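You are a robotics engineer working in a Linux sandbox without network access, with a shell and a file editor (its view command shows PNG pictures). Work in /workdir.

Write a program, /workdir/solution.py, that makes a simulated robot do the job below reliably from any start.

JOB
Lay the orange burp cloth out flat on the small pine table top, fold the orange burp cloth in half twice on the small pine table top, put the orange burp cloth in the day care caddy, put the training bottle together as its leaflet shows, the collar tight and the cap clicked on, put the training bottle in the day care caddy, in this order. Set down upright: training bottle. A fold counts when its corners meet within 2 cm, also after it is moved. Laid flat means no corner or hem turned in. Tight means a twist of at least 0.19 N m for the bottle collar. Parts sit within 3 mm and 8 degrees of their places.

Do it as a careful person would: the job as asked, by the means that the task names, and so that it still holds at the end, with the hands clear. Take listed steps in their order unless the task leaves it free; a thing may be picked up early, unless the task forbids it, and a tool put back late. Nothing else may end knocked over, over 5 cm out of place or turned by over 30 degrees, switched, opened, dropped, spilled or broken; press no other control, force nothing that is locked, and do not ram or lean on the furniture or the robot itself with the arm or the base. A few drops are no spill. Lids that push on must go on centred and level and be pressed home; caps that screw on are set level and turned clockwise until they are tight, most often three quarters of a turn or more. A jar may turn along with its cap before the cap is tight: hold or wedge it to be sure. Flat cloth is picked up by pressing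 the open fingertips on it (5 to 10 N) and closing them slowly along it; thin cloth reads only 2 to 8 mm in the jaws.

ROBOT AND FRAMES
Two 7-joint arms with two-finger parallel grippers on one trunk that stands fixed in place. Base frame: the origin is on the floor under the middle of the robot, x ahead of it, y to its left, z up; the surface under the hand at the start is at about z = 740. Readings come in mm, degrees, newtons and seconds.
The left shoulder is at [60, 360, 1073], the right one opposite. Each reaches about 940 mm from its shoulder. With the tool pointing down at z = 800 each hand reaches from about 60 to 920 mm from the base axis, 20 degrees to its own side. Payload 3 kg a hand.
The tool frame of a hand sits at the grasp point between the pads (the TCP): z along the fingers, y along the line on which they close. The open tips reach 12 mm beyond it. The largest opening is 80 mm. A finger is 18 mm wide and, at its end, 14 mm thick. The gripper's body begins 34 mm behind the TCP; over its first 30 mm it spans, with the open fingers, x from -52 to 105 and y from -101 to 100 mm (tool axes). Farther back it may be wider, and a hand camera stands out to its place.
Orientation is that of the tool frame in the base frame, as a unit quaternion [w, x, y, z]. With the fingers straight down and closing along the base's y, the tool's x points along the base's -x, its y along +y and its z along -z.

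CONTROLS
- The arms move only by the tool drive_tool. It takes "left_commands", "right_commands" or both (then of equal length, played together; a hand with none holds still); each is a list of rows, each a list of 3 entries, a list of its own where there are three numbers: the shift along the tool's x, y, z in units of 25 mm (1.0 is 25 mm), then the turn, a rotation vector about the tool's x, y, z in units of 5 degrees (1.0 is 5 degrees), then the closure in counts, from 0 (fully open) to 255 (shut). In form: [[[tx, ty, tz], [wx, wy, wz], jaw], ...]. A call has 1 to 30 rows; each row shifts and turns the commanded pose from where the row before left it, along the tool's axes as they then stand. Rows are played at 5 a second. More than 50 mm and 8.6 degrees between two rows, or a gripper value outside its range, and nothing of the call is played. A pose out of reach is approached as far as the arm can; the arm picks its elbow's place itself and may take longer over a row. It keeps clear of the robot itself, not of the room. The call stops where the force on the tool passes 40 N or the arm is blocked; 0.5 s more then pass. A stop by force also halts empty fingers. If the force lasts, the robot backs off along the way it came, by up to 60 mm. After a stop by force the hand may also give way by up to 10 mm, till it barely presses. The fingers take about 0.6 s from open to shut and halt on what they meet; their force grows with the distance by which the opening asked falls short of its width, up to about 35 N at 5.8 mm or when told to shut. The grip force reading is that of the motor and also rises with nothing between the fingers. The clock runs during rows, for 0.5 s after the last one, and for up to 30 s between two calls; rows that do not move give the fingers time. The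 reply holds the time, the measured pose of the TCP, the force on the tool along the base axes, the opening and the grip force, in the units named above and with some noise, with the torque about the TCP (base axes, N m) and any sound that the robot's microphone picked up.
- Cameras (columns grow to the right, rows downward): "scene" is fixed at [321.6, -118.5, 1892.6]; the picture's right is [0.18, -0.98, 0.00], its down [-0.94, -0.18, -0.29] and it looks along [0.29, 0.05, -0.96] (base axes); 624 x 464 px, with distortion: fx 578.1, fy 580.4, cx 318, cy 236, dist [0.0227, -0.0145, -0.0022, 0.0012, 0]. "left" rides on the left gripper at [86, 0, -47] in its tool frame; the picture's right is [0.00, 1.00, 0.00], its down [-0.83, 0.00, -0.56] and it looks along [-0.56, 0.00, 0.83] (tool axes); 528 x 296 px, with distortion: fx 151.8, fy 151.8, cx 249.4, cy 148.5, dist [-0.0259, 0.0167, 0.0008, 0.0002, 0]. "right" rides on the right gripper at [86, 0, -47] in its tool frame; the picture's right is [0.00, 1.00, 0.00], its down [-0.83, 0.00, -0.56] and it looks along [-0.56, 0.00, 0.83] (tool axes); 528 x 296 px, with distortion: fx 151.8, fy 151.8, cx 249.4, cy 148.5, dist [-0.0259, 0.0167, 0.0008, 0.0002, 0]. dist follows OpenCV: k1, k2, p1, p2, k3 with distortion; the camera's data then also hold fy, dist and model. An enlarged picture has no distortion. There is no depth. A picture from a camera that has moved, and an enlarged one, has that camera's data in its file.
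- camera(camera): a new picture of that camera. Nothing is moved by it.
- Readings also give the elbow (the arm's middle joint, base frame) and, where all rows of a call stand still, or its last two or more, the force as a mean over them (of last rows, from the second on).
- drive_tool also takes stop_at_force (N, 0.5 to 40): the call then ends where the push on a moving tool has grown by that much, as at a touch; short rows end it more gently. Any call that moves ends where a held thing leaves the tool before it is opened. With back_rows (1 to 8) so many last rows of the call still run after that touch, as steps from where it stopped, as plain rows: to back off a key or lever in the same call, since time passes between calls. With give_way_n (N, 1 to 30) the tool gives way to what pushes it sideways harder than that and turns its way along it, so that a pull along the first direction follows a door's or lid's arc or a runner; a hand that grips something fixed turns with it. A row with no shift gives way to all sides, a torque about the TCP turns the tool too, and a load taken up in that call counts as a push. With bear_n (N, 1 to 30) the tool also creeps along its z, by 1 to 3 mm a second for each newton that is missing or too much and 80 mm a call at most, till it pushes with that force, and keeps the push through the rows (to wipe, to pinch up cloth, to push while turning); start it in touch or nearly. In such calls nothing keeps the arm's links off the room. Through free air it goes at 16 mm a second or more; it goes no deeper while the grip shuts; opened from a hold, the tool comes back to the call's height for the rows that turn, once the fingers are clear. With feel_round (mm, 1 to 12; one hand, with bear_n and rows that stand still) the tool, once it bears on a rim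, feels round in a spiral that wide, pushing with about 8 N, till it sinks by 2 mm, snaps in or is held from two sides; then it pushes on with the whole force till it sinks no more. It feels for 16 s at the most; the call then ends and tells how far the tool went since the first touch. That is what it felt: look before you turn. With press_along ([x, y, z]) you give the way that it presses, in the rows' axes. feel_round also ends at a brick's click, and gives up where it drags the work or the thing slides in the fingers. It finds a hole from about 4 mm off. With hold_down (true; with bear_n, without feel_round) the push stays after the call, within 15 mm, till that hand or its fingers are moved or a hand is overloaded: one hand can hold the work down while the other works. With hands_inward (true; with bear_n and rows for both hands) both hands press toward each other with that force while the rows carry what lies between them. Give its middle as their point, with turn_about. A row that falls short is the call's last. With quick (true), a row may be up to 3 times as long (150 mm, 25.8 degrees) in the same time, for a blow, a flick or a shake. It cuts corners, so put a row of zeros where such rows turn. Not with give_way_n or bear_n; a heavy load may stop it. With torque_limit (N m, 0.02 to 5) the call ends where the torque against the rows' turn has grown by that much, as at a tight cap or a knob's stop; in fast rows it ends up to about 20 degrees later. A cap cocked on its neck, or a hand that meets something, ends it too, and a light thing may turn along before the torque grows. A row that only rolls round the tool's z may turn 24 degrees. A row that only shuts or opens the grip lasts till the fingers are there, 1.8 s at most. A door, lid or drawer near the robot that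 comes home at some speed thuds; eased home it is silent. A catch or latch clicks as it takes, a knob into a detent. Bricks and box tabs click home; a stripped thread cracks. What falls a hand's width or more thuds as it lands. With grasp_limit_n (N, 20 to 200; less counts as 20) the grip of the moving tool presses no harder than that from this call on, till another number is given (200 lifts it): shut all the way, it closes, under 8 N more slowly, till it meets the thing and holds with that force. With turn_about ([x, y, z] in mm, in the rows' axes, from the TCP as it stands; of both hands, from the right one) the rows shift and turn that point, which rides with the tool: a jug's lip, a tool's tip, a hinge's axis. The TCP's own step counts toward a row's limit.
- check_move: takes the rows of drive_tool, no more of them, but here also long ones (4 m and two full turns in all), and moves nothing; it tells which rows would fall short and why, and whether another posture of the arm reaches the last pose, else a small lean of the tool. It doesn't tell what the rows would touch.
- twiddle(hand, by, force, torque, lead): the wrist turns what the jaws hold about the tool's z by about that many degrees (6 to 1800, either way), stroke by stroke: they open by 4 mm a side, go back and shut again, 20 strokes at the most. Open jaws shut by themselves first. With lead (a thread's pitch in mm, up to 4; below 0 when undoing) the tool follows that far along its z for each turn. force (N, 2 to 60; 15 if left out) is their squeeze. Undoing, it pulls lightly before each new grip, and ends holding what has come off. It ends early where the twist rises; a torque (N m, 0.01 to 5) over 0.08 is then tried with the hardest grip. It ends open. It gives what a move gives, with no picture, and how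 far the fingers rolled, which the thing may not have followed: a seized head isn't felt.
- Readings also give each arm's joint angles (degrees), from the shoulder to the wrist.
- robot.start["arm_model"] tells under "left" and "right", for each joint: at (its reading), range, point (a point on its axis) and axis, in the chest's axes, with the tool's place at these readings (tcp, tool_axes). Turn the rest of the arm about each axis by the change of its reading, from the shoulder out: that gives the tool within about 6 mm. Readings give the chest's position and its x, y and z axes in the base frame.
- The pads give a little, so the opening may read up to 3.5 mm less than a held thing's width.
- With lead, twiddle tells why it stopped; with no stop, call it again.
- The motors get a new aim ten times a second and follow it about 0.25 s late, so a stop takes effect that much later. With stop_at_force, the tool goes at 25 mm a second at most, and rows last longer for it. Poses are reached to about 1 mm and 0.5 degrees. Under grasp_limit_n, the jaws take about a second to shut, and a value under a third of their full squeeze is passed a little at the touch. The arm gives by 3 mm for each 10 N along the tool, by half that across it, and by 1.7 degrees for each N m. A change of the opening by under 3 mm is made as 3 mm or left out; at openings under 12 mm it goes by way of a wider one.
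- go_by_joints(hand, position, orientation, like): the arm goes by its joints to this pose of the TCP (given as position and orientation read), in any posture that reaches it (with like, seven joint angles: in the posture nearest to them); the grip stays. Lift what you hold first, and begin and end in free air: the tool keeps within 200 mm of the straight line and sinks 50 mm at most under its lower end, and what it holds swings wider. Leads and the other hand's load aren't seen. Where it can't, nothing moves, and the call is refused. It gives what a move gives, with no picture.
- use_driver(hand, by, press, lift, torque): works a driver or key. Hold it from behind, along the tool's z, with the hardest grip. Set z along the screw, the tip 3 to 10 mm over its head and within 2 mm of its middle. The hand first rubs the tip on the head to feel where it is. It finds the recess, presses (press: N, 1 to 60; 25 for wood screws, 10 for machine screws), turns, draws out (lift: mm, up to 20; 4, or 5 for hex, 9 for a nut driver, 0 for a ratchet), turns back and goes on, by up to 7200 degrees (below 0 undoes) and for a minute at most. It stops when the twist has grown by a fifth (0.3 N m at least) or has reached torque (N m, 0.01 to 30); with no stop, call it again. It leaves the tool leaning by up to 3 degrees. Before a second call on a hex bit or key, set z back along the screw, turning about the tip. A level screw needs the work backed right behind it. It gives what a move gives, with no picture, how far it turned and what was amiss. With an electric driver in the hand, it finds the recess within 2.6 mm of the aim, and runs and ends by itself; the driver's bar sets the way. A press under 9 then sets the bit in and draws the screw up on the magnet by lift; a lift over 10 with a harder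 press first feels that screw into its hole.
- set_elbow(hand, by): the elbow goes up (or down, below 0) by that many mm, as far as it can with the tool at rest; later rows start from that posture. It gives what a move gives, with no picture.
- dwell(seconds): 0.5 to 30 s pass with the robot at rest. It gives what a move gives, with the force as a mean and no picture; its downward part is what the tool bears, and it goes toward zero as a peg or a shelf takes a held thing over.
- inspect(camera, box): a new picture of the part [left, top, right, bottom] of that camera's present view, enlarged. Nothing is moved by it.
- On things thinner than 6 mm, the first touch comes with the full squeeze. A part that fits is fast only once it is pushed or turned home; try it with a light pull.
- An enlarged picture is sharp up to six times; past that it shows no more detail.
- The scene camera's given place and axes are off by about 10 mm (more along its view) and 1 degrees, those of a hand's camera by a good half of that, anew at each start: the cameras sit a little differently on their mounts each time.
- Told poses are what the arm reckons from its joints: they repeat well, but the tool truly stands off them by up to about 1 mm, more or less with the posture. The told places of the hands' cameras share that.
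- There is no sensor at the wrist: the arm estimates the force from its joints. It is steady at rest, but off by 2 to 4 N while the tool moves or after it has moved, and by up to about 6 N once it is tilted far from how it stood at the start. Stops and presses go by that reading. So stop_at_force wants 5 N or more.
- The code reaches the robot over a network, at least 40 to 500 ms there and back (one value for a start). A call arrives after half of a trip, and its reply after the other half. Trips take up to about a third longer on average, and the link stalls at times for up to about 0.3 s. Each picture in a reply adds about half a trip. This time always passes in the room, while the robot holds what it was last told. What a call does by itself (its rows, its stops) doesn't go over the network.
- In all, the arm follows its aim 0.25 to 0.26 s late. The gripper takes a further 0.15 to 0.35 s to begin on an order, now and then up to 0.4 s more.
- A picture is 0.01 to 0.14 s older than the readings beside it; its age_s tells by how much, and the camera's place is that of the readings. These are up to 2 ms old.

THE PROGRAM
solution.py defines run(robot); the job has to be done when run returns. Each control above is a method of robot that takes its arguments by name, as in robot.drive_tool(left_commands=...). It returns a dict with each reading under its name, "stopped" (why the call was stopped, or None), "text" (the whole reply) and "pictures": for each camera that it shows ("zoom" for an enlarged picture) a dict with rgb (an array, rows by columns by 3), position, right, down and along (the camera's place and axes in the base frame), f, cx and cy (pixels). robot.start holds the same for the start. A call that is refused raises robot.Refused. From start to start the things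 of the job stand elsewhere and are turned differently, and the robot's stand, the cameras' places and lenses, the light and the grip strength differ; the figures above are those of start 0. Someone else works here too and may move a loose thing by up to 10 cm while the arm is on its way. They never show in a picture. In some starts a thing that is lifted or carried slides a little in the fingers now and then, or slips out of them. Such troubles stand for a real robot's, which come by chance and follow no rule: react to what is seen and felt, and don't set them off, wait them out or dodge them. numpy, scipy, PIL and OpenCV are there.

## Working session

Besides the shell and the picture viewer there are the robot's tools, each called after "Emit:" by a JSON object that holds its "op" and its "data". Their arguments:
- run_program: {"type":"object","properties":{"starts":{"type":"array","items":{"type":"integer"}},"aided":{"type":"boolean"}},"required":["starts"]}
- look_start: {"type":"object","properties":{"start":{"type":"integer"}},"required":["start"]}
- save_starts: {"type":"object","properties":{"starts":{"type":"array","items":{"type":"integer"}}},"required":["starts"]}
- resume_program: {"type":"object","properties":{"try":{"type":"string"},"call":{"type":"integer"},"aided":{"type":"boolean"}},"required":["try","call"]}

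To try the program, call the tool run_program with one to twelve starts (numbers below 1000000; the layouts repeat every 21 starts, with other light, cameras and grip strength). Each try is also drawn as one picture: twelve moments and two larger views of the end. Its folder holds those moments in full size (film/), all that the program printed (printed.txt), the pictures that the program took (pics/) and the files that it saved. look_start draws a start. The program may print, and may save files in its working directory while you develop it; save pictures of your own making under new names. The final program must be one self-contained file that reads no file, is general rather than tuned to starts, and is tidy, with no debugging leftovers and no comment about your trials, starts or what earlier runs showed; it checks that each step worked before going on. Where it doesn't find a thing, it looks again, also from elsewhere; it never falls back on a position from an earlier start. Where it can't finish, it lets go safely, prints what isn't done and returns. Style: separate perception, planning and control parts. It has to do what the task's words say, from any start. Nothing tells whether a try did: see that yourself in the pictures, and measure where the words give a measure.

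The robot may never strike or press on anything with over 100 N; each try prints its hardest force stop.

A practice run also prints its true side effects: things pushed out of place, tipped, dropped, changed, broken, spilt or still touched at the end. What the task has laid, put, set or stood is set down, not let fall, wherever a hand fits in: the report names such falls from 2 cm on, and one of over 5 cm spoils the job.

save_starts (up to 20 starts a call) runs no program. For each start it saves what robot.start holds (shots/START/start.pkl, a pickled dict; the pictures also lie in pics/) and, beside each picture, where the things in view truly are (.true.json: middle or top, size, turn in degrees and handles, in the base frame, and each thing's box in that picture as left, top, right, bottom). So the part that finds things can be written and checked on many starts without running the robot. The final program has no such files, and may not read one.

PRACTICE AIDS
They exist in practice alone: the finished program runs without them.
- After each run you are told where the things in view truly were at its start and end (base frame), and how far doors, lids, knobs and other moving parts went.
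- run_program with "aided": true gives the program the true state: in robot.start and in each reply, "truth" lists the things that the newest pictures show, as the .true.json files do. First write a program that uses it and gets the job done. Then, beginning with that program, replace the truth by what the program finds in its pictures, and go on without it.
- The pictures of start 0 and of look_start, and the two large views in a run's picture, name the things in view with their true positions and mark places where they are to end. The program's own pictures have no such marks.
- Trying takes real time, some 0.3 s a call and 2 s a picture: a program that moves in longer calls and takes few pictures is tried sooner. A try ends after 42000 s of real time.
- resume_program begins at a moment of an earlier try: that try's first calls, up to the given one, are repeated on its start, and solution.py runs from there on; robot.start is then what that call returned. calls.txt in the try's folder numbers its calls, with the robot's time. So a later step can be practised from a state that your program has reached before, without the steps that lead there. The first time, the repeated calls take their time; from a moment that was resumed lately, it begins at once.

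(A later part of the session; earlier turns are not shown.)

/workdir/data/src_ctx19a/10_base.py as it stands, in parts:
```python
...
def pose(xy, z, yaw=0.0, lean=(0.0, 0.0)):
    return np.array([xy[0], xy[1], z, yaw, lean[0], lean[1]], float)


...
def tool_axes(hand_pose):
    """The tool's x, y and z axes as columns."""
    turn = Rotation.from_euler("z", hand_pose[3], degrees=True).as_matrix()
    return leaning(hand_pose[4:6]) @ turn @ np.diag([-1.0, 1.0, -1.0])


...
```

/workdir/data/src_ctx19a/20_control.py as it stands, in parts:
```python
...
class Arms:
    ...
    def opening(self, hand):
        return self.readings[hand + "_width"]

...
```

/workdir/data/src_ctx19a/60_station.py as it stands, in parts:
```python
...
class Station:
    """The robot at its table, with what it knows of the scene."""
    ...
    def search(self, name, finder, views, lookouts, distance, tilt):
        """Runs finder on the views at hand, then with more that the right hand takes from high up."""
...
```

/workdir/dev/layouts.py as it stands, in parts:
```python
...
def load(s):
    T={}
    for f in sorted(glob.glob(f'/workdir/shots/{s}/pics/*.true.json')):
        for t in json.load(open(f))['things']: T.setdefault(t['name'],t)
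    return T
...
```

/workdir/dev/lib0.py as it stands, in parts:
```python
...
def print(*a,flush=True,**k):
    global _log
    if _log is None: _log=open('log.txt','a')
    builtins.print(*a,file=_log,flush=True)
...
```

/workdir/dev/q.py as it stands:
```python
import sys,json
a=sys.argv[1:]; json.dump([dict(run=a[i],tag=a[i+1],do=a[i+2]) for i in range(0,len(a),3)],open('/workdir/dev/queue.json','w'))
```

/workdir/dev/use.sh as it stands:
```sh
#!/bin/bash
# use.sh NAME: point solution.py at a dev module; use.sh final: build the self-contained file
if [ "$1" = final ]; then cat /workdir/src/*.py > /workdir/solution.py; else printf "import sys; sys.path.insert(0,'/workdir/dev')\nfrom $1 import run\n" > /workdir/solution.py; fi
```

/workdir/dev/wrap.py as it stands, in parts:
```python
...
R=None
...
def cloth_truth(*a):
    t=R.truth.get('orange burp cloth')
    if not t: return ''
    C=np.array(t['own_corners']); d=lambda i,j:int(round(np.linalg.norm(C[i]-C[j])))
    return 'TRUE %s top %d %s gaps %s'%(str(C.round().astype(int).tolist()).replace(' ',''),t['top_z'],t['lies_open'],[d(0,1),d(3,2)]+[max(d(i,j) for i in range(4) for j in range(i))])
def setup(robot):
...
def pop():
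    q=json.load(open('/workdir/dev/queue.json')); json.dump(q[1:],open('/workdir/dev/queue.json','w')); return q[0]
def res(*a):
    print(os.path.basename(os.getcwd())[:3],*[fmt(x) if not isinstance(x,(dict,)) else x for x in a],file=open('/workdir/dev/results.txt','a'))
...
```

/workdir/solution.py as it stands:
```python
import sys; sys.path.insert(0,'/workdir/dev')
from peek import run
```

```bash
cd /workdir; cat dev/results.txt
```

```text
175 {'stopped': None, 'left_position': [401.2, 379.7, 1090.3], 'left_force': [-0.8, 1.5, 0.7], 'left_width': 14.1, 'left_grasp_force': 0.0, 'right_position': [599.3, -71.4, 770.1], 'right_force': [2.1, -1.9, 0.5], 'right_width': 16.2, 'right_grasp_force': 0.1}
175 TRUE [[583,-129,741],[586,-127,741],[586,-115,772],[622,-126,769]] top 798 0.25 gaps [4, 38, 48]
```

View /workdir/view/peek_175.png

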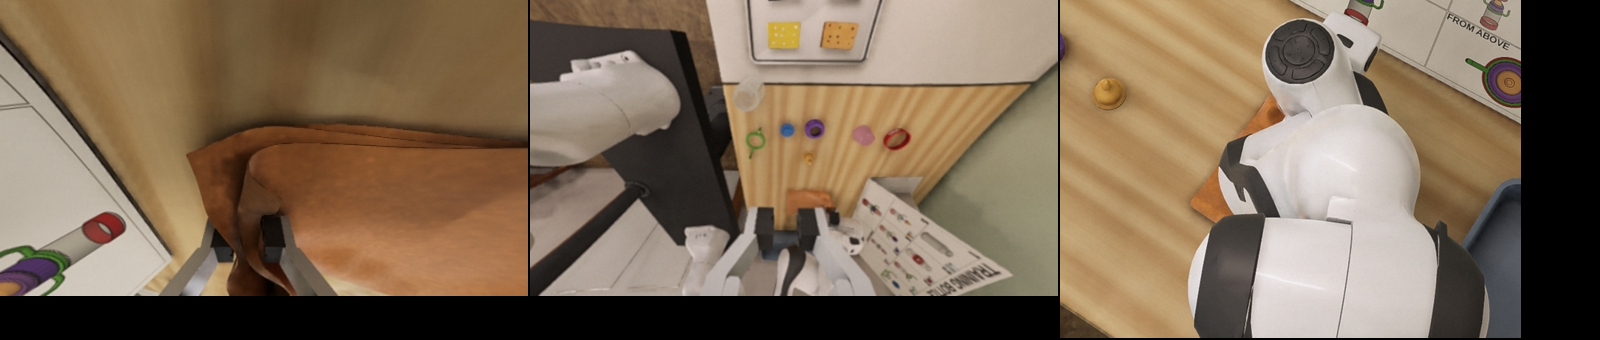

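Emit:
{"op": "resume_program", "data": {"try": "174_start347", "call": 204, "aided": true}}

```text
start 347: the program ran to its end; ended at 322 s after 4 calls; force stops 0; side effects: burp cloth is still touched; picture: runs/176_start347/film.png
truly, at the start (base frame, mm): orange burp cloth middle [462.0, -102.0, 751.0], its own corners [[378.0, -211.0, 741.0], [620.0, -252.0, 746.0], [548.0, 9.0, 741.0], [304.0, 48.0, 742.0]], 61% lying open; small pine table top top [610.0, -82.0, 740.0], turned 90.0 degrees; day caddy top [470.0, -395.0, 744.0], turned -90.0 degrees; training bottle middle [324.0, 375.0, 789.0], turned -84.0 degrees; name band middle [615.0, 84.0, 749.0], turned -51.0 degrees; handle ring middle [320.0, 225.0, 757.0], turned 69.0 degrees; air vent middle [414.0, 267.0, 751.0], turned 94.0 degrees; bottle nipple middle [486.0, 169.0, 758.0], turned -80.0 degrees; bottle collar middle [490.0, 271.0, 752.0], turned 68.0 degrees; travel cap middle [630.0, 255.0, 761.0], turned -151.0 degrees; bottle leaflet middle [813.0, -128.0, 873.0], turned -88.0 degrees; chocolate chip blondie middle [510.0, 483.0, 754.0], turned -93.0 degrees; day care caddy middle [470.0, -395.0, 770.0], turned -90.0 degrees; lemon bar middle [400.0, 483.0, 754.0], turned -89.0 degrees; small baking sheet middle [455.0, 520.0, 746.0], turned -90.0 degrees; raspberry bar middle [510.0, 558.0, 754.0], turned -91.0 degrees
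truly, at the end (base frame, mm): orange burp cloth middle [395.0, -64.0, 744.0], its own corners [[583.0, -129.0, 741.0], [586.0, -127.0, 741.0], [225.0, -103.0, 741.0], [217.0, -97.0, 765.0]], 47% lying open; small pine table top top [610.0, -82.0, 740.0], turned 90.0 degrees; day caddy top [470.0, -395.0, 744.0], turned -90.0 degrees; training bottle middle [324.0, 375.0, 789.0], turned -84.0 degrees; name band middle [735.0, 240.0, 749.0], turned -145.0 degrees; handle ring middle [320.0, 225.0, 757.0], turned 69.0 degrees; air vent middle [414.0, 267.0, 751.0], turned 94.0 degrees; bottle nipple middle [486.0, 169.0, 758.0], turned -80.0 degrees; bottle collar middle [490.0, 271.0, 752.0], turned 68.0 degrees; travel cap middle [630.0, 255.0, 761.0], turned -151.0 degrees; lemon bar middle [400.0, 483.0, 754.0], turned -89.0 degrees; chocolate chip blondie middle [510.0, 483.0, 754.0], turned -93.0 degrees; small baking sheet middle [455.0, 520.0, 746.0], turned -90.0 degrees; fudge brownie middle [400.0, 558.0, 754.0], turned -87.0 degrees; day care caddy middle [470.0, -395.0, 770.0], turned -90.0 degrees; raspberry bar middle [510.0, 558.0, 754.0], turned -91.0 degrees
```

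Emit:
{"op": "resume_program", "data": {"try": "174_start347", "call": 209, "aided": true}}

```text
start 347: the program ran to its end; ended at 334 s after 4 calls; force stops 0; side effects: burp cloth is still touched; picture: runs/177_start347/film.png
truly, at the start (base frame, mm): orange burp cloth middle [462.0, -102.0, 751.0], its own corners [[378.0, -211.0, 741.0], [620.0, -252.0, 746.0], [548.0, 9.0, 741.0], [304.0, 48.0, 742.0]], 61% lying open; small pine table top top [610.0, -82.0, 740.0], turned 90.0 degrees; day caddy top [470.0, -395.0, 744.0], turned -90.0 degrees; training bottle middle [324.0, 375.0, 789.0], turned -84.0 degrees; name band middle [615.0, 84.0, 749.0], turned -51.0 degrees; handle ring middle [320.0, 225.0, 757.0], turned 69.0 degrees; air vent middle [414.0, 267.0, 751.0], turned 94.0 degrees; bottle nipple middle [486.0, 169.0, 758.0], turned -80.0 degrees; bottle collar middle [490.0, 271.0, 752.0], turned 68.0 degrees; travel cap middle [630.0, 255.0, 761.0], turned -151.0 degrees; bottle leaflet middle [813.0, -128.0, 873.0], turned -88.0 degrees; chocolate chip blondie middle [510.0, 483.0, 754.0], turned -93.0 degrees; day care caddy middle [470.0, -395.0, 770.0], turned -90.0 degrees; lemon bar middle [400.0, 483.0, 754.0], turned -89.0 degrees; small baking sheet middle [455.0, 520.0, 746.0], turned -90.0 degrees; raspberry bar middle [510.0, 558.0, 754.0], turned -91.0 degrees
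truly, at the end (base frame, mm): orange burp cloth middle [541.0, -62.0, 771.0], its own corners [[583.0, -129.0, 741.0], [586.0, -127.0, 741.0], [593.0, -119.0, 856.0], [615.0, -128.0, 865.0]], 21% lying open; day caddy top [470.0, -395.0, 744.0], turned -90.0 degrees; training bottle middle [324.0, 375.0, 789.0], turned -84.0 degrees; name band middle [735.0, 240.0, 749.0], turned -145.0 degrees; handle ring middle [320.0, 225.0, 757.0], turned 69.0 degrees; air vent middle [414.0, 267.0, 751.0], turned 94.0 degrees; bottle nipple middle [486.0, 169.0, 758.0], turned -80.0 degrees; bottle collar middle [490.0, 271.0, 752.0], turned 68.0 degrees; travel cap middle [630.0, 255.0, 761.0], turned -151.0 degrees; bottle leaflet middle [813.0, -128.0, 873.0], turned -88.0 degrees; lemon bar middle [400.0, 483.0, 754.0], turned -89.0 degrees; day care caddy middle [470.0, -395.0, 770.0], turned -90.0 degrees; chocolate chip blondie middle [510.0, 483.0, 754.0], turned -93.0 degrees; small baking sheet middle [455.0, 520.0, 746.0], turned -90.0 degrees; fudge brownie middle [400.0, 558.0, 754.0], turned -87.0 degrees; raspberry bar middle [510.0, 558.0, 754.0], turned -91.0 degrees
```

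```bash
cd /workdir; cat dev/results.txt | cut -c1-400; python -c "
from PIL import Image
W=Image.new('RGB',(1600,680))
for i,n in enumerate((176,177)): W.paste(Image.open('view/peek_%d.png'%n),(0,340*i))
W.save('view/a.png')"
```

```text
175 {'stopped': None, 'left_position': [401.2, 379.7, 1090.3], 'left_force': [-0.8, 1.5, 0.7], 'left_width': 14.1, 'left_grasp_force': 0.0, 'right_position': [599.3, -71.4, 770.1], 'right_force': [2.1, -1.9, 0.5], 'right_width': 16.2, 'right_grasp_force': 0.1}
175 TRUE [[583,-129,741],[586,-127,741],[586,-115,772],[622,-126,769]] top 798 0.25 gaps [4, 38, 48]
176 {'stopped': None, 'left_position': [401.2, 379.8, 1090.3], 'left_force': [-0.1, 3.6, 0.3], 'left_width': 14.1, 'left_grasp_force': 0.0, 'right_position': [246.6, -69.6, 757.1], 'right_force': [2.4, -1.9, 2.9], 'right_width': 2.9, 'right_grasp_force': 7.2}
176 TRUE [[583,-129,741],[586,-127,741],[225,-103,741],[217,-97,765]] top 776 0.47 gaps [4, 26, 371]
177 {'stopped': None, 'left_position': [401.4, 379.8, 1090.2], 'left_force': [1.2, -0.6, -1.1], 'left_width': 14.1, 'left_grasp_force': 0.0, 'right_position': [599.4, -71.2, 869.8], 'right_force': [1.4, -1.4, -1.2], 'right_width': 16.2, 'right_grasp_force': 0.1}
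177 TRUE [[583,-129,741],[586,-127,741],[593,-119,855],[615,-128,864]] top 881 0.21 gaps [4, 25, 127]
```

View /workdir/view/a.png

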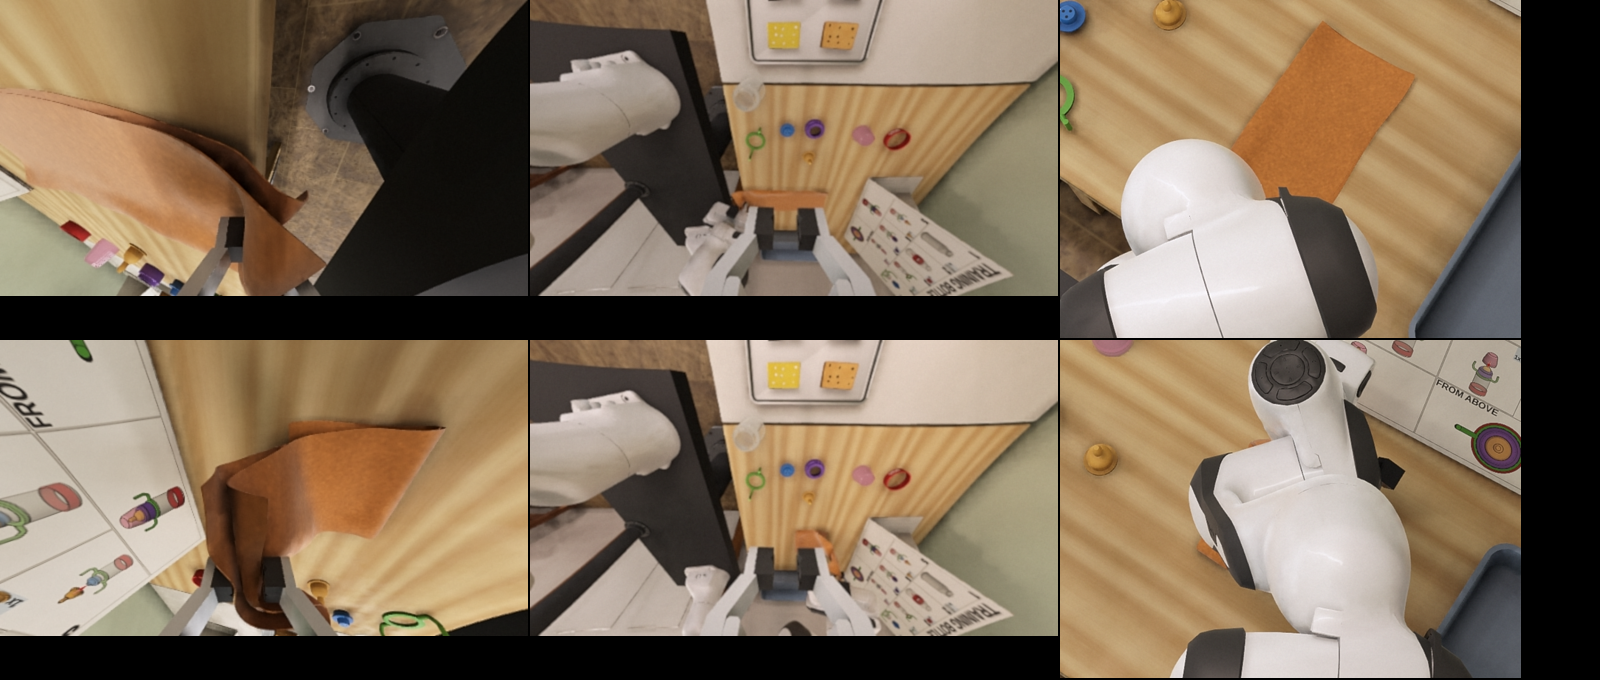

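```bash
cd /workdir; cat > dev/rel.py <<'EOF'
from wrap import *
import wrap
from PIL import Image
def run(robot):
    q=pop(); R=setup(robot); st=Station(R); a=st.arms; a.asked_opening[RIGHT]=0.0; P=[]
    def pic(cam='right'):
        P.append(Image.fromarray(R.camera(camera=cam)['pictures'][cam]['rgb'])); res(len(P),a.pose(cam)[:3],a.opening(cam),cloth_truth())
    p=a.pose(RIGHT); goal=p[:3]+tool_axes(p)@[0,0,TIP]
    try: exec(q['do'],dict(globals(),st=st,a=a,R=R,pic=pic,P=P,goal=goal))
    finally:
        W=Image.new('RGB',(1600,300*((len(P)+2)//3)))
        for i,im in enumerate(P): W.paste(im,(i%3*530,i//3*300))
        W.save('/workdir/view/a.png')
EOF
dev/use.sh rel; : > dev/results.txt; python dev/q.py x x "
pic()
a.set_opening([RIGHT],16.0,rows=2); pic()
a.try_move({RIGHT:[scooping(goal+[26,0,0],12.0,16.0)]},step=5.0); pic()
ws=list(np.linspace(16,48,5)[1:])
a.follow({RIGHT:[scooping(goal+[26+(w-16)*0.4,0,0],12.0,w) for w in ws]},ws); pic()
a.try_move({RIGHT:[scooping(goal+[52,0,0],12.0,48.0)]},step=5.0); pic()
st.lift([RIGHT],100.0); pic()
"
```

```text
(no output)
```

Emit:
{"op": "resume_program", "data": {"try": "174_start347", "call": 205, "aided": true}}

```text
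start 347: the program ran to its end; ended at 343 s after 12 calls; force stops 0; side effects: none; picture: runs/178_start347/film.png
truly, at the start (base frame, mm): orange burp cloth middle [462.0, -102.0, 751.0], its own corners [[378.0, -211.0, 741.0], [620.0, -252.0, 746.0], [548.0, 9.0, 741.0], [304.0, 48.0, 742.0]], 61% lying open; small pine table top top [610.0, -82.0, 740.0], turned 90.0 degrees; day caddy top [470.0, -395.0, 744.0], turned -90.0 degrees; training bottle middle [324.0, 375.0, 789.0], turned -84.0 degrees; name band middle [615.0, 84.0, 749.0], turned -51.0 degrees; handle ring middle [320.0, 225.0, 757.0], turned 69.0 degrees; air vent middle [414.0, 267.0, 751.0], turned 94.0 degrees; bottle nipple middle [486.0, 169.0, 758.0], turned -80.0 degrees; bottle collar middle [490.0, 271.0, 752.0], turned 68.0 degrees; travel cap middle [630.0, 255.0, 761.0], turned -151.0 degrees; bottle leaflet middle [813.0, -128.0, 873.0], turned -88.0 degrees; chocolate chip blondie middle [510.0, 483.0, 754.0], turned -93.0 degrees; day care caddy middle [470.0, -395.0, 770.0], turned -90.0 degrees; lemon bar middle [400.0, 483.0, 754.0], turned -89.0 degrees; small baking sheet middle [455.0, 520.0, 746.0], turned -90.0 degrees; raspberry bar middle [510.0, 558.0, 754.0], turned -91.0 degrees
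truly, at the end (base frame, mm): orange burp cloth middle [519.0, -65.0, 743.0], its own corners [[583.0, -129.0, 741.0], [586.0, -128.0, 741.0], [626.0, -116.0, 757.0], [633.0, -126.0, 742.0]], 28% lying open; small pine table top top [610.0, -82.0, 740.0], turned 90.0 degrees; day caddy top [470.0, -395.0, 744.0], turned -90.0 degrees; training bottle middle [324.0, 375.0, 789.0], turned -84.0 degrees; name band middle [735.0, 240.0, 749.0], turned -145.0 degrees; handle ring middle [320.0, 225.0, 757.0], turned 69.0 degrees; air vent middle [414.0, 267.0, 751.0], turned 94.0 degrees; bottle nipple middle [486.0, 169.0, 758.0], turned -80.0 degrees; bottle collar middle [490.0, 271.0, 752.0], turned 68.0 degrees; travel cap middle [630.0, 255.0, 761.0], turned -151.0 degrees; bottle leaflet middle [813.0, -128.0, 873.0], turned -88.0 degrees; lemon bar middle [400.0, 483.0, 754.0], turned -89.0 degrees; chocolate chip blondie middle [510.0, 483.0, 754.0], turned -93.0 degrees; small baking sheet middle [455.0, 520.0, 746.0], turned -90.0 degrees; fudge brownie middle [400.0, 558.0, 754.0], turned -87.0 degrees; day care caddy middle [470.0, -395.0, 770.0], turned -90.0 degrees
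```

```bash
cd /workdir; cat dev/results.txt | cut -c1-400
```

```text
178 1 [567.6 -72.2 766. ] 3.10 TRUE [[583,-129,741],[586,-127,741],[537,-101,758],[536,-95,782]] top 788 0.23 gaps [4, 25, 72]
178 2 [567.6 -72.4 764.9] 16.20 TRUE [[583,-129,741],[586,-127,741],[548,-115,749],[547,-121,767]] top 787 0.23 gaps [4, 19, 47]
178 3 [598.9 -71.7 767.8] 16.20 TRUE [[583,-129,741],[586,-127,741],[585,-115,771],[622,-126,768]] top 797 0.25 gaps [4, 39, 48]
178 4 [627.1 -72.2 770.9] 48.50 TRUE [[583,-129,741],[586,-128,741],[626,-116,757],[633,-126,742]] top 759 0.28 gaps [3, 19, 50]
178 5 [640.9 -72.2 770.9] 48.50 TRUE [[583,-129,741],[586,-128,741],[626,-116,757],[633,-126,742]] top 759 0.28 gaps [3, 19, 50]
178 6 [640.5 -72.7 870.7] 48.50 TRUE [[583,-129,741],[586,-128,741],[626,-116,757],[633,-126,742]] top 759 0.28 gaps [3, 19, 50]
```

View /workdir/view/a.png

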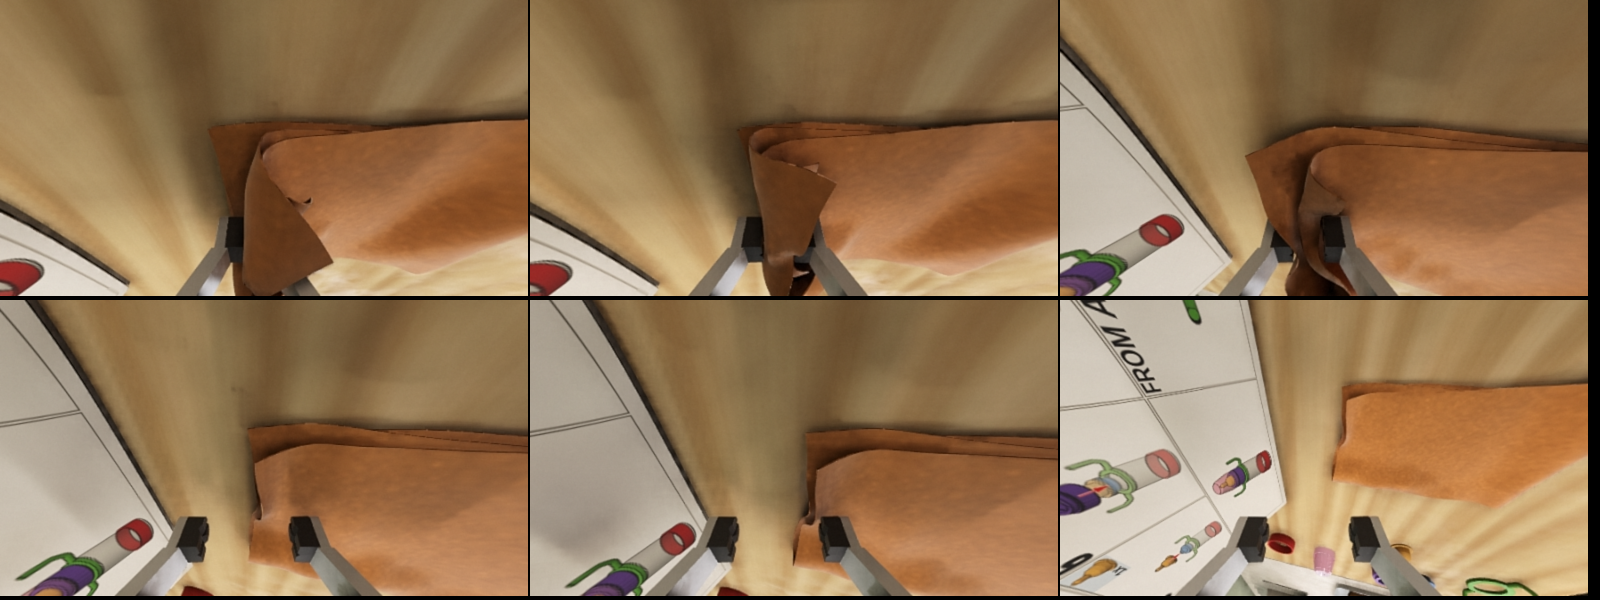

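```bash
cd /workdir; cat > dev/drawn.py <<'EOF'
import glob,re,numpy as np,json
rows=[]
for f in sorted(glob.glob('/workdir/runs/*/steps.log')):
    L=open(f).read().split('\n'); k=[i for i,l in enumerate(L) if re.match(r'\d+ (! )?fold_again',l)]
    if not k: continue
    k=k[0]; s=[i for i in range(k) if re.match(r'\d+ scoop ',L[i])]
    if not s: continue
    s=s[-1]
    T=lambda l:np.array(json.loads(re.search(r'TRUE (\[\[.*?\]\])',l).group(1)))
    try:
        before=T([l for l in L[:s] if 'find_cloth' in l][-1]); after=T([l for l in L[s:k] if 'find_cloth' in l][-1])
        roll=float(re.search(r'\] ([\d.]+)\)',L[s]).group(1)); over=float([l for l in L[:s] if 'turn_to_edge' in l][-1].split()[-1])
    except Exception as e: continue
    far=np.argsort(-before[:,0])[:2]; near=np.argsort(-before[:,0])[2:]
    rows.append((f.split('/')[3],roll,over,(before-after)[far,0].mean(),after[near,0].mean()-after[far,0].mean(),after[near,1].mean()-after[far,1].mean()))
rows=rows[-70:]
print(len(rows),rows[0][0])
A=np.array([r[1:] for r in rows])
for roll in sorted(set(A[:,0])):
    B=A[A[:,0]==roll]; print('roll',roll,len(B),'d',np.percentile(B[:,2],[0,25,50,75,100]),'err',np.percentile(B[:,3],[0,25,50,75,100]))
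B=A[np.abs(A[:,3])<30]; X=np.c_[np.ones(len(B)),B[:,2],25-B[:,0],B[:,1]-15]; c=np.linalg.lstsq(X,B[:,3],rcond=None)[0]; print('fit 1,d,drawn,over',c.round(2),'sd',B[:,3].std().round(1),'->',(B[:,3]-X@c).std().round(1))
print([(r[0],r[1],r[3],r[4]) for r in rows if r[1]<25 or abs(r[4])>9])
EOF
python dev/drawn.py
```

```text
12 168_start291
roll 19.0 4 d [ 7.     7.375  7.75   8.5   10.   ] err [-6.5   -2.375 -0.5    0.5    2.   ]
roll 25.0 8 d [-1.     2.375  2.75   4.5    7.   ] err [-3.    -1.125 -0.25   5.     5.5  ]
fit 1,d,drawn,over [-0.49  1.11 -1.19 -1.91] sd 3.4 -> 2.0
[('168_start291', 19.0, np.float64(10.0), np.float64(2.0)), ('168_start299', 19.0, np.float64(7.0), np.float64(-6.5)), ('168_start304', 19.0, np.float64(8.0), np.float64(-1.0)), ('168_start305', 19.0, np.float64(7.5), np.float64(0.0))]
```

```bash
cd /workdir; : > dev/results.txt; python dev/q.py x x "
ws=[16.,16.,24.,32.,40.,40.]
a.follow({RIGHT:[scooping(goal,0.0,w) for w in [0.,0.,8.,16.,24.,32.]]},ws); pic()
a.try_move({RIGHT:[scooping(goal+[26,0,0],12.0,40.0)]},step=5.0); pic()
a.try_move({RIGHT:[scooping(goal+[40,0,0],12.0,40.0)]},step=5.0); pic()
st.lift([RIGHT],100.0); pic()
"; grep -n "fold_again" runs/168_*/steps.log | cut -c1-70
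```

```text
runs/168_start291/steps.log:85:270 fold_again -> None
runs/168_start292/steps.log:65:228 fold_again -> None
runs/168_start293/steps.log:52:194 fold_again -> None
runs/168_start294/steps.log:65:230 fold_again -> None
runs/168_start295/steps.log:70:271 fold_again -> None
runs/168_start296/steps.log:74:241 fold_again -> None
runs/168_start297/steps.log:78:263 fold_again -> None
runs/168_start298/steps.log:71:263 fold_again -> None
runs/168_start299/steps.log:56:221 fold_again -> None
runs/168_start300/steps.log:60:262 fold_again -> None
runs/168_start304/steps.log:71:259 fold_again -> None
runs/168_start305/steps.log:58:244 fold_again -> None
```

Emit:
{"op": "resume_program", "data": {"try": "174_start347", "call": 205, "aided": true}}

```text
start 347: the program ran to its end; ended at 336 s after 9 calls; force stops 0; side effects: none; picture: runs/179_start347/film.png
truly, at the start (base frame, mm): orange burp cloth middle [462.0, -102.0, 751.0], its own corners [[378.0, -211.0, 741.0], [620.0, -252.0, 746.0], [548.0, 9.0, 741.0], [304.0, 48.0, 742.0]], 61% lying open; small pine table top top [610.0, -82.0, 740.0], turned 90.0 degrees; day caddy top [470.0, -395.0, 744.0], turned -90.0 degrees; training bottle middle [324.0, 375.0, 789.0], turned -84.0 degrees; name band middle [615.0, 84.0, 749.0], turned -51.0 degrees; handle ring middle [320.0, 225.0, 757.0], turned 69.0 degrees; air vent middle [414.0, 267.0, 751.0], turned 94.0 degrees; bottle nipple middle [486.0, 169.0, 758.0], turned -80.0 degrees; bottle collar middle [490.0, 271.0, 752.0], turned 68.0 degrees; travel cap middle [630.0, 255.0, 761.0], turned -151.0 degrees; bottle leaflet middle [813.0, -128.0, 873.0], turned -88.0 degrees; chocolate chip blondie middle [510.0,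 483.0, 754.0], turned -93.0 degrees; day care caddy middle [470.0, -395.0, 770.0], turned -90.0 degrees; lemon bar middle [400.0, 483.0, 754.0], turned -89.0 degrees; small baking sheet middle [455.0, 520.0, 746.0], turned -90.0 degrees; raspberry bar middle [510.0, 558.0, 754.0], turned -91.0 degrees
truly, at the end (base frame, mm): orange burp cloth middle [511.0, -65.0, 743.0], its own corners [[583.0, -129.0, 741.0], [586.0, -128.0, 741.0], [610.0, -119.0, 755.0], [621.0, -125.0, 742.0]], 27% lying open; small pine table top top [610.0, -82.0, 740.0], turned 90.0 degrees; day caddy top [470.0, -395.0, 744.0], turned -90.0 degrees; training bottle middle [324.0, 375.0, 789.0], turned -84.0 degrees; name band middle [735.0, 240.0, 749.0], turned -145.0 degrees; handle ring middle [320.0, 225.0, 757.0], turned 69.0 degrees; air vent middle [414.0, 267.0, 751.0], turned 94.0 degrees; bottle nipple middle [486.0, 169.0, 758.0], turned -80.0 degrees; bottle collar middle [490.0, 271.0, 752.0], turned 68.0 degrees; travel cap middle [630.0, 255.0, 761.0], turned -151.0 degrees; bottle leaflet middle [813.0, -128.0, 873.0], turned -88.0 degrees; lemon bar middle [400.0, 483.0, 754.0], turned -89.0 degrees; chocolate chip blondie middle [510.0, 483.0, 754.0], turned -93.0 degrees; day care caddy middle [470.0, -395.0, 770.0], turned -90.0 degrees; small baking sheet middle [455.0, 520.0, 746.0], turned -90.0 degrees; fudge brownie middle [400.0, 558.0, 754.0], turned -87.0 degrees
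```

```bash
cd /workdir; cat dev/results.txt | cut -c1-400
```

```text
179 1 [583.1 -71.8 765.6] 40.10 TRUE [[583,-129,741],[586,-128,741],[594,-115,770],[616,-124,761]] top 770 0.27 gaps [3, 25, 39]
179 2 [611.1 -72.3 770.2] 40.10 TRUE [[583,-129,741],[586,-128,741],[609,-119,755],[621,-125,742]] top 760 0.27 gaps [3, 19, 38]
179 3 [624.2 -72.7 769.9] 40.10 TRUE [[583,-129,741],[586,-128,741],[611,-119,753],[621,-125,742]] top 760 0.27 gaps [3, 16, 38]
179 4 [623.7 -72.9 868.8] 40.10 TRUE [[583,-129,741],[586,-128,741],[610,-119,755],[621,-125,742]] top 760 0.27 gaps [3, 18, 38]
```

View /workdir/view/a.png

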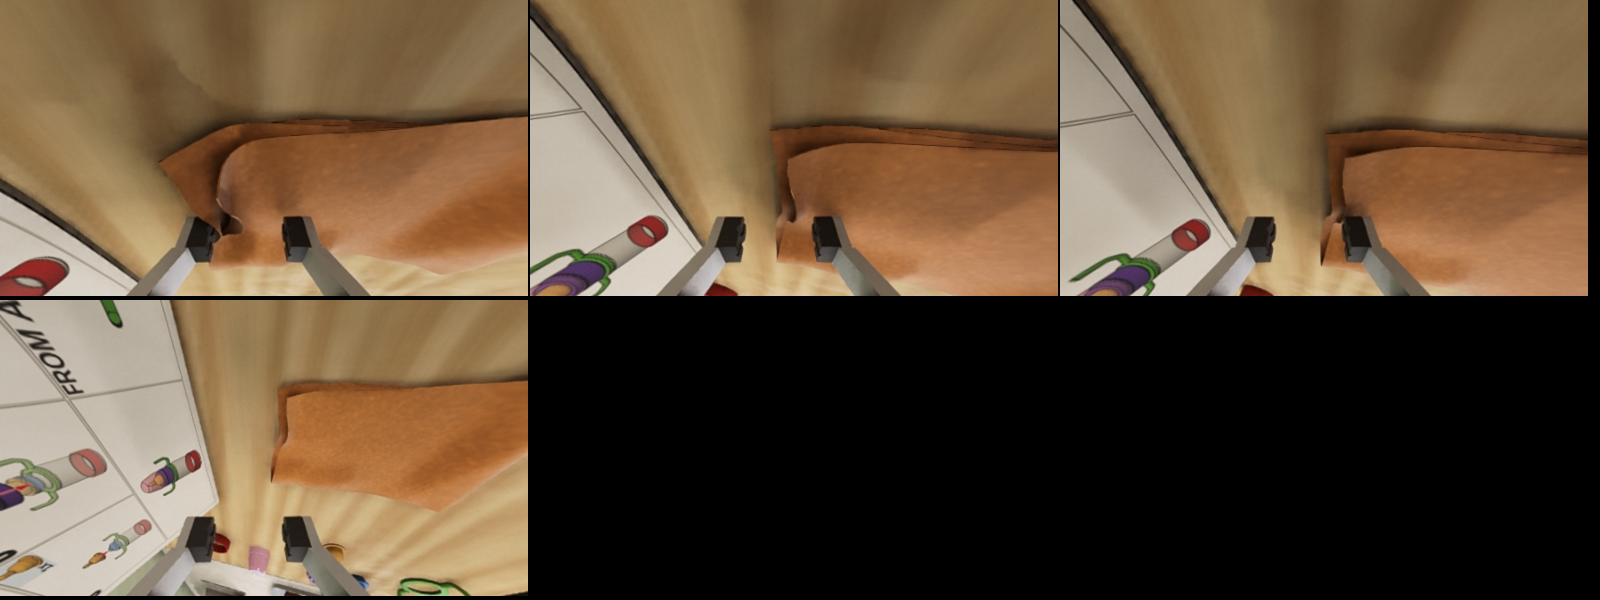

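```bash
cd /workdir; : > dev/results.txt; python dev/q.py x x "
a.asked_opening[RIGHT]=80.0
p=a.pose(RIGHT); res(p); roll=round(-p[4]); tip=p[:3]+tool_axes(p)@[0,40,TIP]; res(tip,roll)
tips=plan_scoop(tip[0]+39,tip[1],roll); pic()
for t in tips[2:]:
    a.try_move({RIGHT:[scooping(t,roll,80.)]},step=7.0,stop_at_force=12.0); pic()
for w in (50.,25.,0.):
    ws=list(np.linspace(a.asked_opening[RIGHT],w,4)[1:]); a.follow({RIGHT:[scooping(tips[-1],roll,v) for v in [a.asked_opening[RIGHT]]*2+ws]},ws+[w,w],grasp_limit_n=200)
    if w<50: pic()
"
```

```text
(no output)
```

Emit:
{"op": "resume_program", "data": {"try": "174_start347", "call": 202, "aided": true}}

```text
start 347: the program ran to its end; ended at 331 s after 18 calls; force stops 0; side effects: burp cloth is still touched; picture: runs/180_start347/film.png
truly, at the start (base frame, mm): orange burp cloth middle [462.0, -102.0, 751.0], its own corners [[378.0, -211.0, 741.0], [620.0, -252.0, 746.0], [548.0, 9.0, 741.0], [304.0, 48.0, 742.0]], 61% lying open; small pine table top top [610.0, -82.0, 740.0], turned 90.0 degrees; day caddy top [470.0, -395.0, 744.0], turned -90.0 degrees; training bottle middle [324.0, 375.0, 789.0], turned -84.0 degrees; name band middle [615.0, 84.0, 749.0], turned -51.0 degrees; handle ring middle [320.0, 225.0, 757.0], turned 69.0 degrees; air vent middle [414.0, 267.0, 751.0], turned 94.0 degrees; bottle nipple middle [486.0, 169.0, 758.0], turned -80.0 degrees; bottle collar middle [490.0, 271.0, 752.0], turned 68.0 degrees; travel cap middle [630.0, 255.0, 761.0], turned -151.0 degrees; bottle leaflet middle [813.0, -128.0, 873.0], turned -88.0 degrees; chocolate chip blondie middle [510.0, 483.0, 754.0], turned -93.0 degrees; day care caddy middle [470.0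, -395.0, 770.0], turned -90.0 degrees; lemon bar middle [400.0, 483.0, 754.0], turned -89.0 degrees; small baking sheet middle [455.0, 520.0, 746.0], turned -90.0 degrees; raspberry bar middle [510.0, 558.0, 754.0], turned -91.0 degrees
truly, at the end (base frame, mm): orange burp cloth middle [403.0, -64.0, 743.0], its own corners [[589.0, -130.0, 741.0], [591.0, -129.0, 741.0], [232.0, -109.0, 739.0], [224.0, -121.0, 770.0]], 47% lying open; small pine table top top [610.0, -82.0, 740.0], turned 90.0 degrees; day caddy top [470.0, -395.0, 744.0], turned -90.0 degrees; training bottle middle [324.0, 375.0, 789.0], turned -84.0 degrees; name band middle [735.0, 240.0, 749.0], turned -145.0 degrees; handle ring middle [320.0, 225.0, 757.0], turned 69.0 degrees; air vent middle [414.0, 267.0, 751.0], turned 94.0 degrees; bottle nipple middle [486.0, 169.0, 758.0], turned -80.0 degrees; bottle collar middle [490.0, 271.0, 752.0], turned 68.0 degrees; travel cap middle [630.0, 255.0, 761.0], turned -151.0 degrees; lemon bar middle [400.0, 483.0, 754.0], turned -89.0 degrees; chocolate chip blondie middle [510.0, 483.0, 754.0], turned -93.0 degrees; small baking sheet middle [455.0, 520.0, 746.0], turned -90.0 degrees; fudge brownie middle [400.0, 558.0, 754.0], turned -87.0 degrees; day care caddy middle [470.0, -395.0, 770.0], turned -90.0 degrees; raspberry bar middle [510.0, 558.0, 754.0], turned -91.0 degrees
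```

```bash
cd /workdir; cat dev/results.txt | cut -c1-400
```

```text
180 [243.7 -70.2 763.7  89.6 -19.   -0.3]
180 [209.8 -69.8 739.3] 19
180 1 [243.7 -70.2 763.7] 80.00 TRUE [[605,-125,741],[607,-124,741],[235,-121,731],[232,-127,738]] top 754 0.51 gaps [2, 10, 375]
180 2 [248.  -70.2 752.7] 80.00 TRUE [[605,-125,741],[607,-124,741],[235,-121,731],[232,-127,738]] top 754 0.51 gaps [2, 10, 375]
180 3 [259.3 -69.3 747.6] 80.00 TRUE [[605,-125,741],[607,-124,741],[235,-121,731],[232,-127,738]] top 754 0.51 gaps [2, 10, 375]
180 4 [276.1 -70.2 742.9] 80.00 TRUE [[605,-125,741],[607,-124,741],[238,-121,728],[232,-126,737]] top 754 0.5 gaps [2, 12, 375]
180 5 [277.8 -69.8 760.2] 80.00 TRUE [[605,-125,741],[607,-124,741],[233,-116,737],[233,-122,739]] top 759 0.5 gaps [2, 6, 374]
180 6 [283.5 -69.4 768.5] 80.00 TRUE [[605,-125,741],[607,-124,741],[233,-114,751],[235,-122,760]] top 771 0.5 gaps [2, 12, 374]
180 7 [284.8 -69.8 768.3] 80.00 TRUE [[605,-125,741],[607,-124,741],[234,-114,751],[235,-122,760]] top 772 0.5 gaps [2, 12, 373]
180 8 [258.8 -69.3 760.8] 25.00 TRUE [[605,-125,741],[607,-124,741],[238,-109,731],[233,-118,740]] top 775 0.49 gaps [2, 14, 374]
180 9 [247.3 -70.1 758. ] 3.80 TRUE [[589,-130,741],[591,-129,741],[232,-109,739],[224,-122,770]] top 777 0.47 gaps [2, 35, 368]
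```

View /workdir/view/a.png

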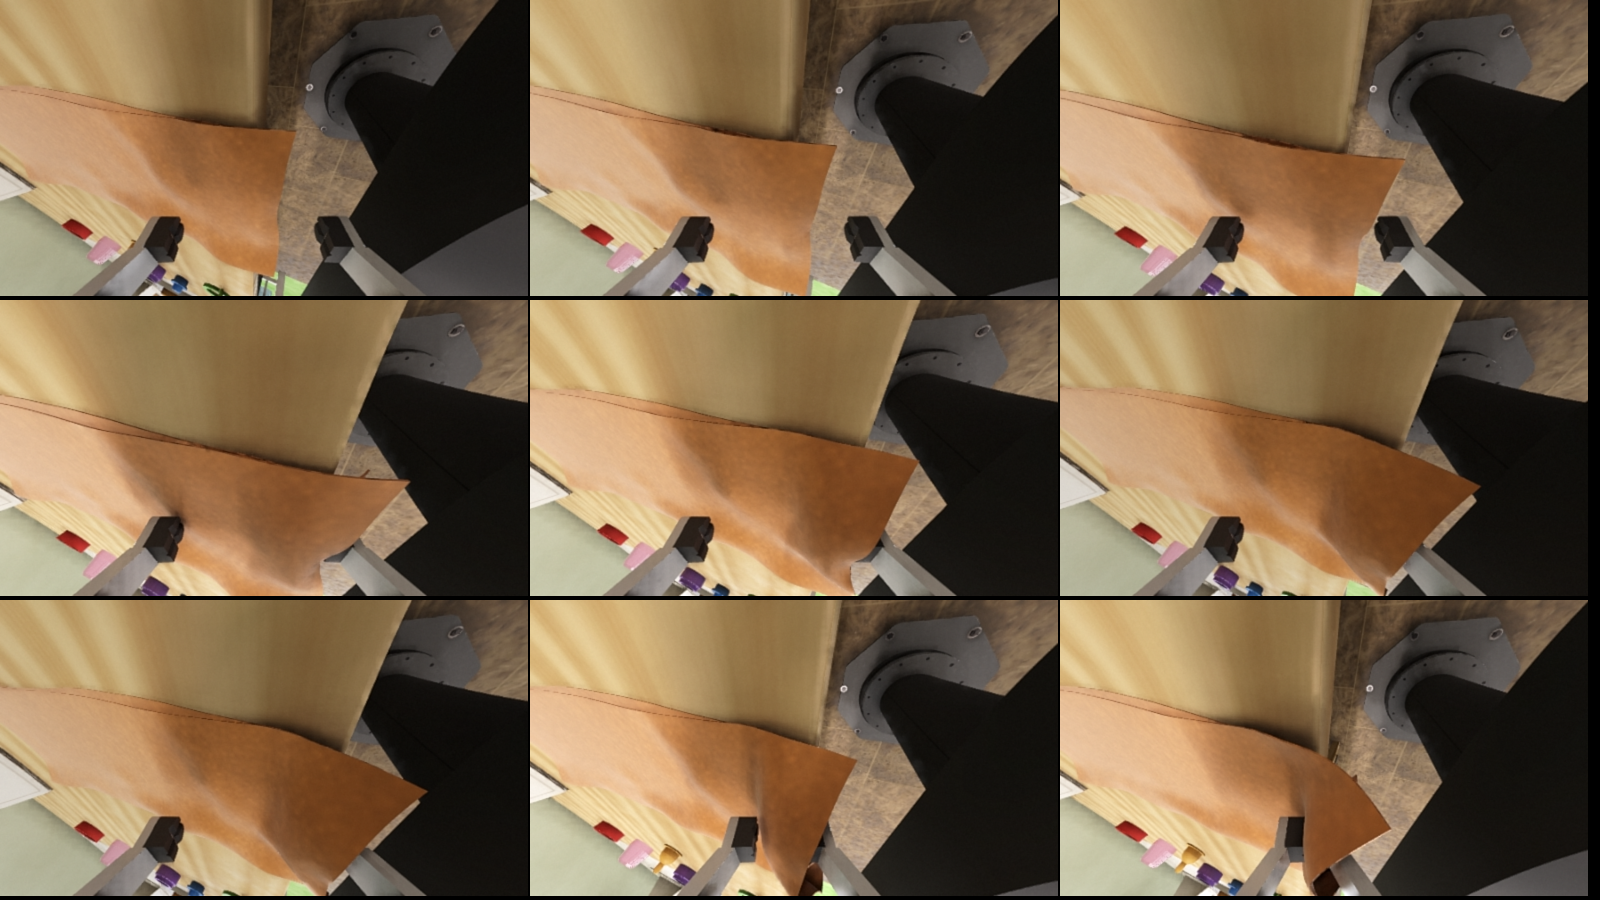

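```bash
cd /workdir; sed -n 1,30p dev/layouts.py; grep -n "def clearance" -B0 -A 14 src/50_planning.py; grep -n "def first_clear" -A 10 src/50_planning.py; grep -n "def obstacles" -A 24 src/50_planning.py; grep -n "def look" -A 22 src/30_vision.py
```

```text
import json,glob,numpy as np
def load(s):
    T={}
    for f in sorted(glob.glob(f'/workdir/shots/{s}/pics/*.true.json')):
        for t in json.load(open(f))['things']: T.setdefault(t['name'],t)
    return T
if __name__=='__main__':
  for s in range(21):
    T=load(s); c=np.array(T['small pine table top']['top'][:2])
    cl=np.array(T['orange burp cloth']['own_corners'])[:,:2]
    P=' '.join(f"{n.split()[-1][:4]}({T[n]['centre'][0]-c[0]:.0f},{T[n]['centre'][1]-c[1]:.0f})" for n in ['training bottle','name band','handle ring','air vent','bottle nipple','bottle collar','travel cap','bottle leaflet'] if n in T)
    print(s,c.astype(int),'c0',(cl[0]-c).astype(int),'c2',(cl[2]-c).astype(int),'r0=%d'%np.hypot(*(cl[0]+[17,22]-[60,-360])),P, T.get('bottle leaflet',{}).get('yaw'))
103:def clearance(points, poses, boxes):
104-    """The least distance between the obstacle points and the hand's boxes at any of the poses."""
105-    least = np.inf
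106-    for hand_pose in poses:
107-        near = points[np.linalg.norm(points[:, :2] - hand_pose[:2], axis=1) < 220 + 2 * np.hypot(*hand_pose[4:])]
108-        local = ((near - hand_pose[:3]) @ tool_axes(hand_pose))[:, None]
109-        gaps = np.maximum(np.maximum(boxes[:, 0] - local, local - boxes[:, 1]), 0)
110-        least = min(least, np.linalg.norm(gaps, axis=2).min(initial=np.inf))
111-    return least
112-
113-
114-def is_over_table(hand_pose, boxes):
115-    up = tool_axes(hand_pose)[2]
116-    return hand_pose[2] + (boxes * up).min(1).sum(1).min() > TABLE_Z + 2
117-
119:def first_clear(hand, ways, points, boxes):
120-    """The first of the ways, each a list of poses, that is within reach and clear of the obstacle points, or None."""
121-    for way in ways:
122-        if in_reach(hand, *way, nearest=190.0) and clearance(points, track_along(way), boxes) > 4:
123-            return way
124-    return None
125-
126-
127-@dataclass
128-class Scene:
129-    """Where things are: places holds the parts that stand on the table, fitted those that are on the bottle."""
167:    def obstacles(self, without=()):
168-        """Points on everything that a hand could run into."""
169-        line = np.linspace(-1, 1, 23)
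170-        rim = np.concatenate([self.caddy.point(a, b) for a, b in ((line, 1), (line, -1), (1, line), (-1, line))])
171-        layers = [(rim, CADDY_RIM_Z), (rim, TABLE_Z + 30)]
172-        layers += [(self.leaflet.point(depth, line), TABLE_Z + LEAFLET_HEIGHT * (1 - abs(depth)))
173-                   for depth in np.linspace(-1, 0.4, 15)]
174-        layers += [(self.leaflet.point(depth * line[::2], 1), TABLE_Z + LEAFLET_HEIGHT * (1 - depth))
175-                   for depth in np.linspace(0.2, 1, 9)]
176-        next_door = np.c_[self.table.centre[0] + line * TABLE_SIZE[0] / 2, np.full(len(line), self.table.high[1])]
177-        layers += [(next_door + [0, aside], TABLE_Z + 36) for aside in (35, 70, 105)]
178-        layers += [(next_door[14:] + [0, 125], TABLE_Z + height) for height in range(60, 280, 40)]
179-        circle = heading(np.arange(0.0, 360.0, 20.0)).T
180-        for part, place in self.places.items():
181-            if part in without:
182-                continue
183-            layers += [(place + radius * circle, TABLE_Z + height) for radius, height in part.profile]
184-            if part in (BOTTLE, WHOLE):
185-                layers += [(place + 30 * circle, z) for z in np.linspace(TABLE_Z + 20, self.stack_top, 6)]
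186-            if self.ring_z(part):
187-                layers += [(place + np.outer([-radius, radius], heading(self.handles)), self.ring_z(part) + height)
188-                           for radius, height in HANDLES.profile]
189-        return np.concatenate([np.c_[xy, np.full(len(xy), z)] for xy, z in layers])
190-
191-
220:    def look(self, hand, xy=None, half=None, heights=(TABLE_Z,)):
221-        """The whole view, or the part of it that holds a rectangle about xy at these heights."""
222-        mount, wood, sample = self.calibration[hand]
223-        if xy is None:
224-            return View(self.picture(hand), mount, wood)
225-        here = self.arms.pose(hand)
226-        right, down, along = CAMERA_AXES @ tool_axes(here).T
227-        whole = View({**sample, "pose": here, "right": right, "down": down, "along": along}, mount)
228-        corners = np.asarray(xy) + half * np.array([[1, 1], [1, -1], [-1, 1], [-1, -1]])
229-        pixels = np.clip(np.concatenate([whole.project(corners, z) for z in heights]), 0, self.SIZE)
230-        size = self.SIZE * np.clip(np.max(np.ptp(pixels, axis=0) / self.SIZE), 1 / 6, 1)
231-        low = np.clip((pixels.min(0) + pixels.max(0) - size) / 2, 0, self.SIZE - size)
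232-        return View(self.picture(hand, [int(v) for v in (*low, *(low + size))]), mount, wood)
```

```bash
cd /workdir; diff -rq src data/src_ctx19a && echo "src unchanged"; grep -h "find_leaflet" runs/168_*/steps.log | cut -c1-150 | head -12; grep -n "LEAFLET" src/40_things.py | head; cd dev; python - <<'EOF'
from layouts import *
r=[]
for s in range(21):
    T=load(s); l=T.get('bottle leaflet')
    if l: r.append((s,round(l['centre'][0]-T['small pine table top']['top'][0]+360),round(l['centre'][1]-T['small pine table top']['top'][1]),round(l['yaw'])))
print(sorted(r,key=lambda x:x[1])[:6])
EOF
```

```text
src unchanged
16 find_leaflet Box[611.2 -82.4][720. 935.]0.0 -> Box[ 795.7 -150.5][192. 420.]-6.1
16 find_leaflet Box[710.3 -82.9][720. 935.]0.0 -> Box[948.1 -11.1][192. 420.]-0.5
16 find_leaflet Box[ 660.9 -133.3][720. 935.]0.0 -> Box[ 852.7 -178.2][192. 420.]-9.1
16 find_leaflet Box[710.2 -81. ][720. 935.]0.0 -> Box[922.7 -24. ][192. 420.]-2.1
16 find_leaflet Box[759.5 -82.5][720. 935.]0.0 -> Box[957.3 -71.4][192. 420.]-6.4
16 find_leaflet Box[809.1 -30.1][720. 935.]0.0 -> Box[993.6 -41. ][192. 420.]7.9
16 find_leaflet Box[ 710.1 -132.3][720. 935.]0.0 -> Box[ 933.2 -109.8][192. 420.]6.9
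16 find_leaflet Box[759.2 -30. ][720. 935.]0.0 -> Box[963.7  -7.5][192. 420.]-2.8
16 find_leaflet Box[610.5 -82.9][720. 935.]0.0 -> Box[850.3  10.3][192. 420.]1.2
16 find_leaflet Box[710.7 -83. ][720. 935.]0.0 -> Box[947.8  -2.5][192. 420.]1.9
16 find_leaflet Box[611.2 -82.9][720. 935.]0.0 -> Box[827.  -96.5][192. 420.]2.6
16 find_leaflet Box[611.6 -82.3][720. 935.]0.0 -> Box[ 815.4 -123. ][192. 420.]2.5
9:LEAFLET_SIZE, LEAFLET_HEIGHT = np.array([192.0, 420.0]), 265.0
159:    start = Box(table.centre + [200.0, 0.0], LEAFLET_SIZE)
[(18, 544, -75, -96), (20, 548, -54, -99), (17, 549, -38, -85), (1, 553, 6, -96), (9, 553, -55, -101), (11, 563, -46, -88)]
```

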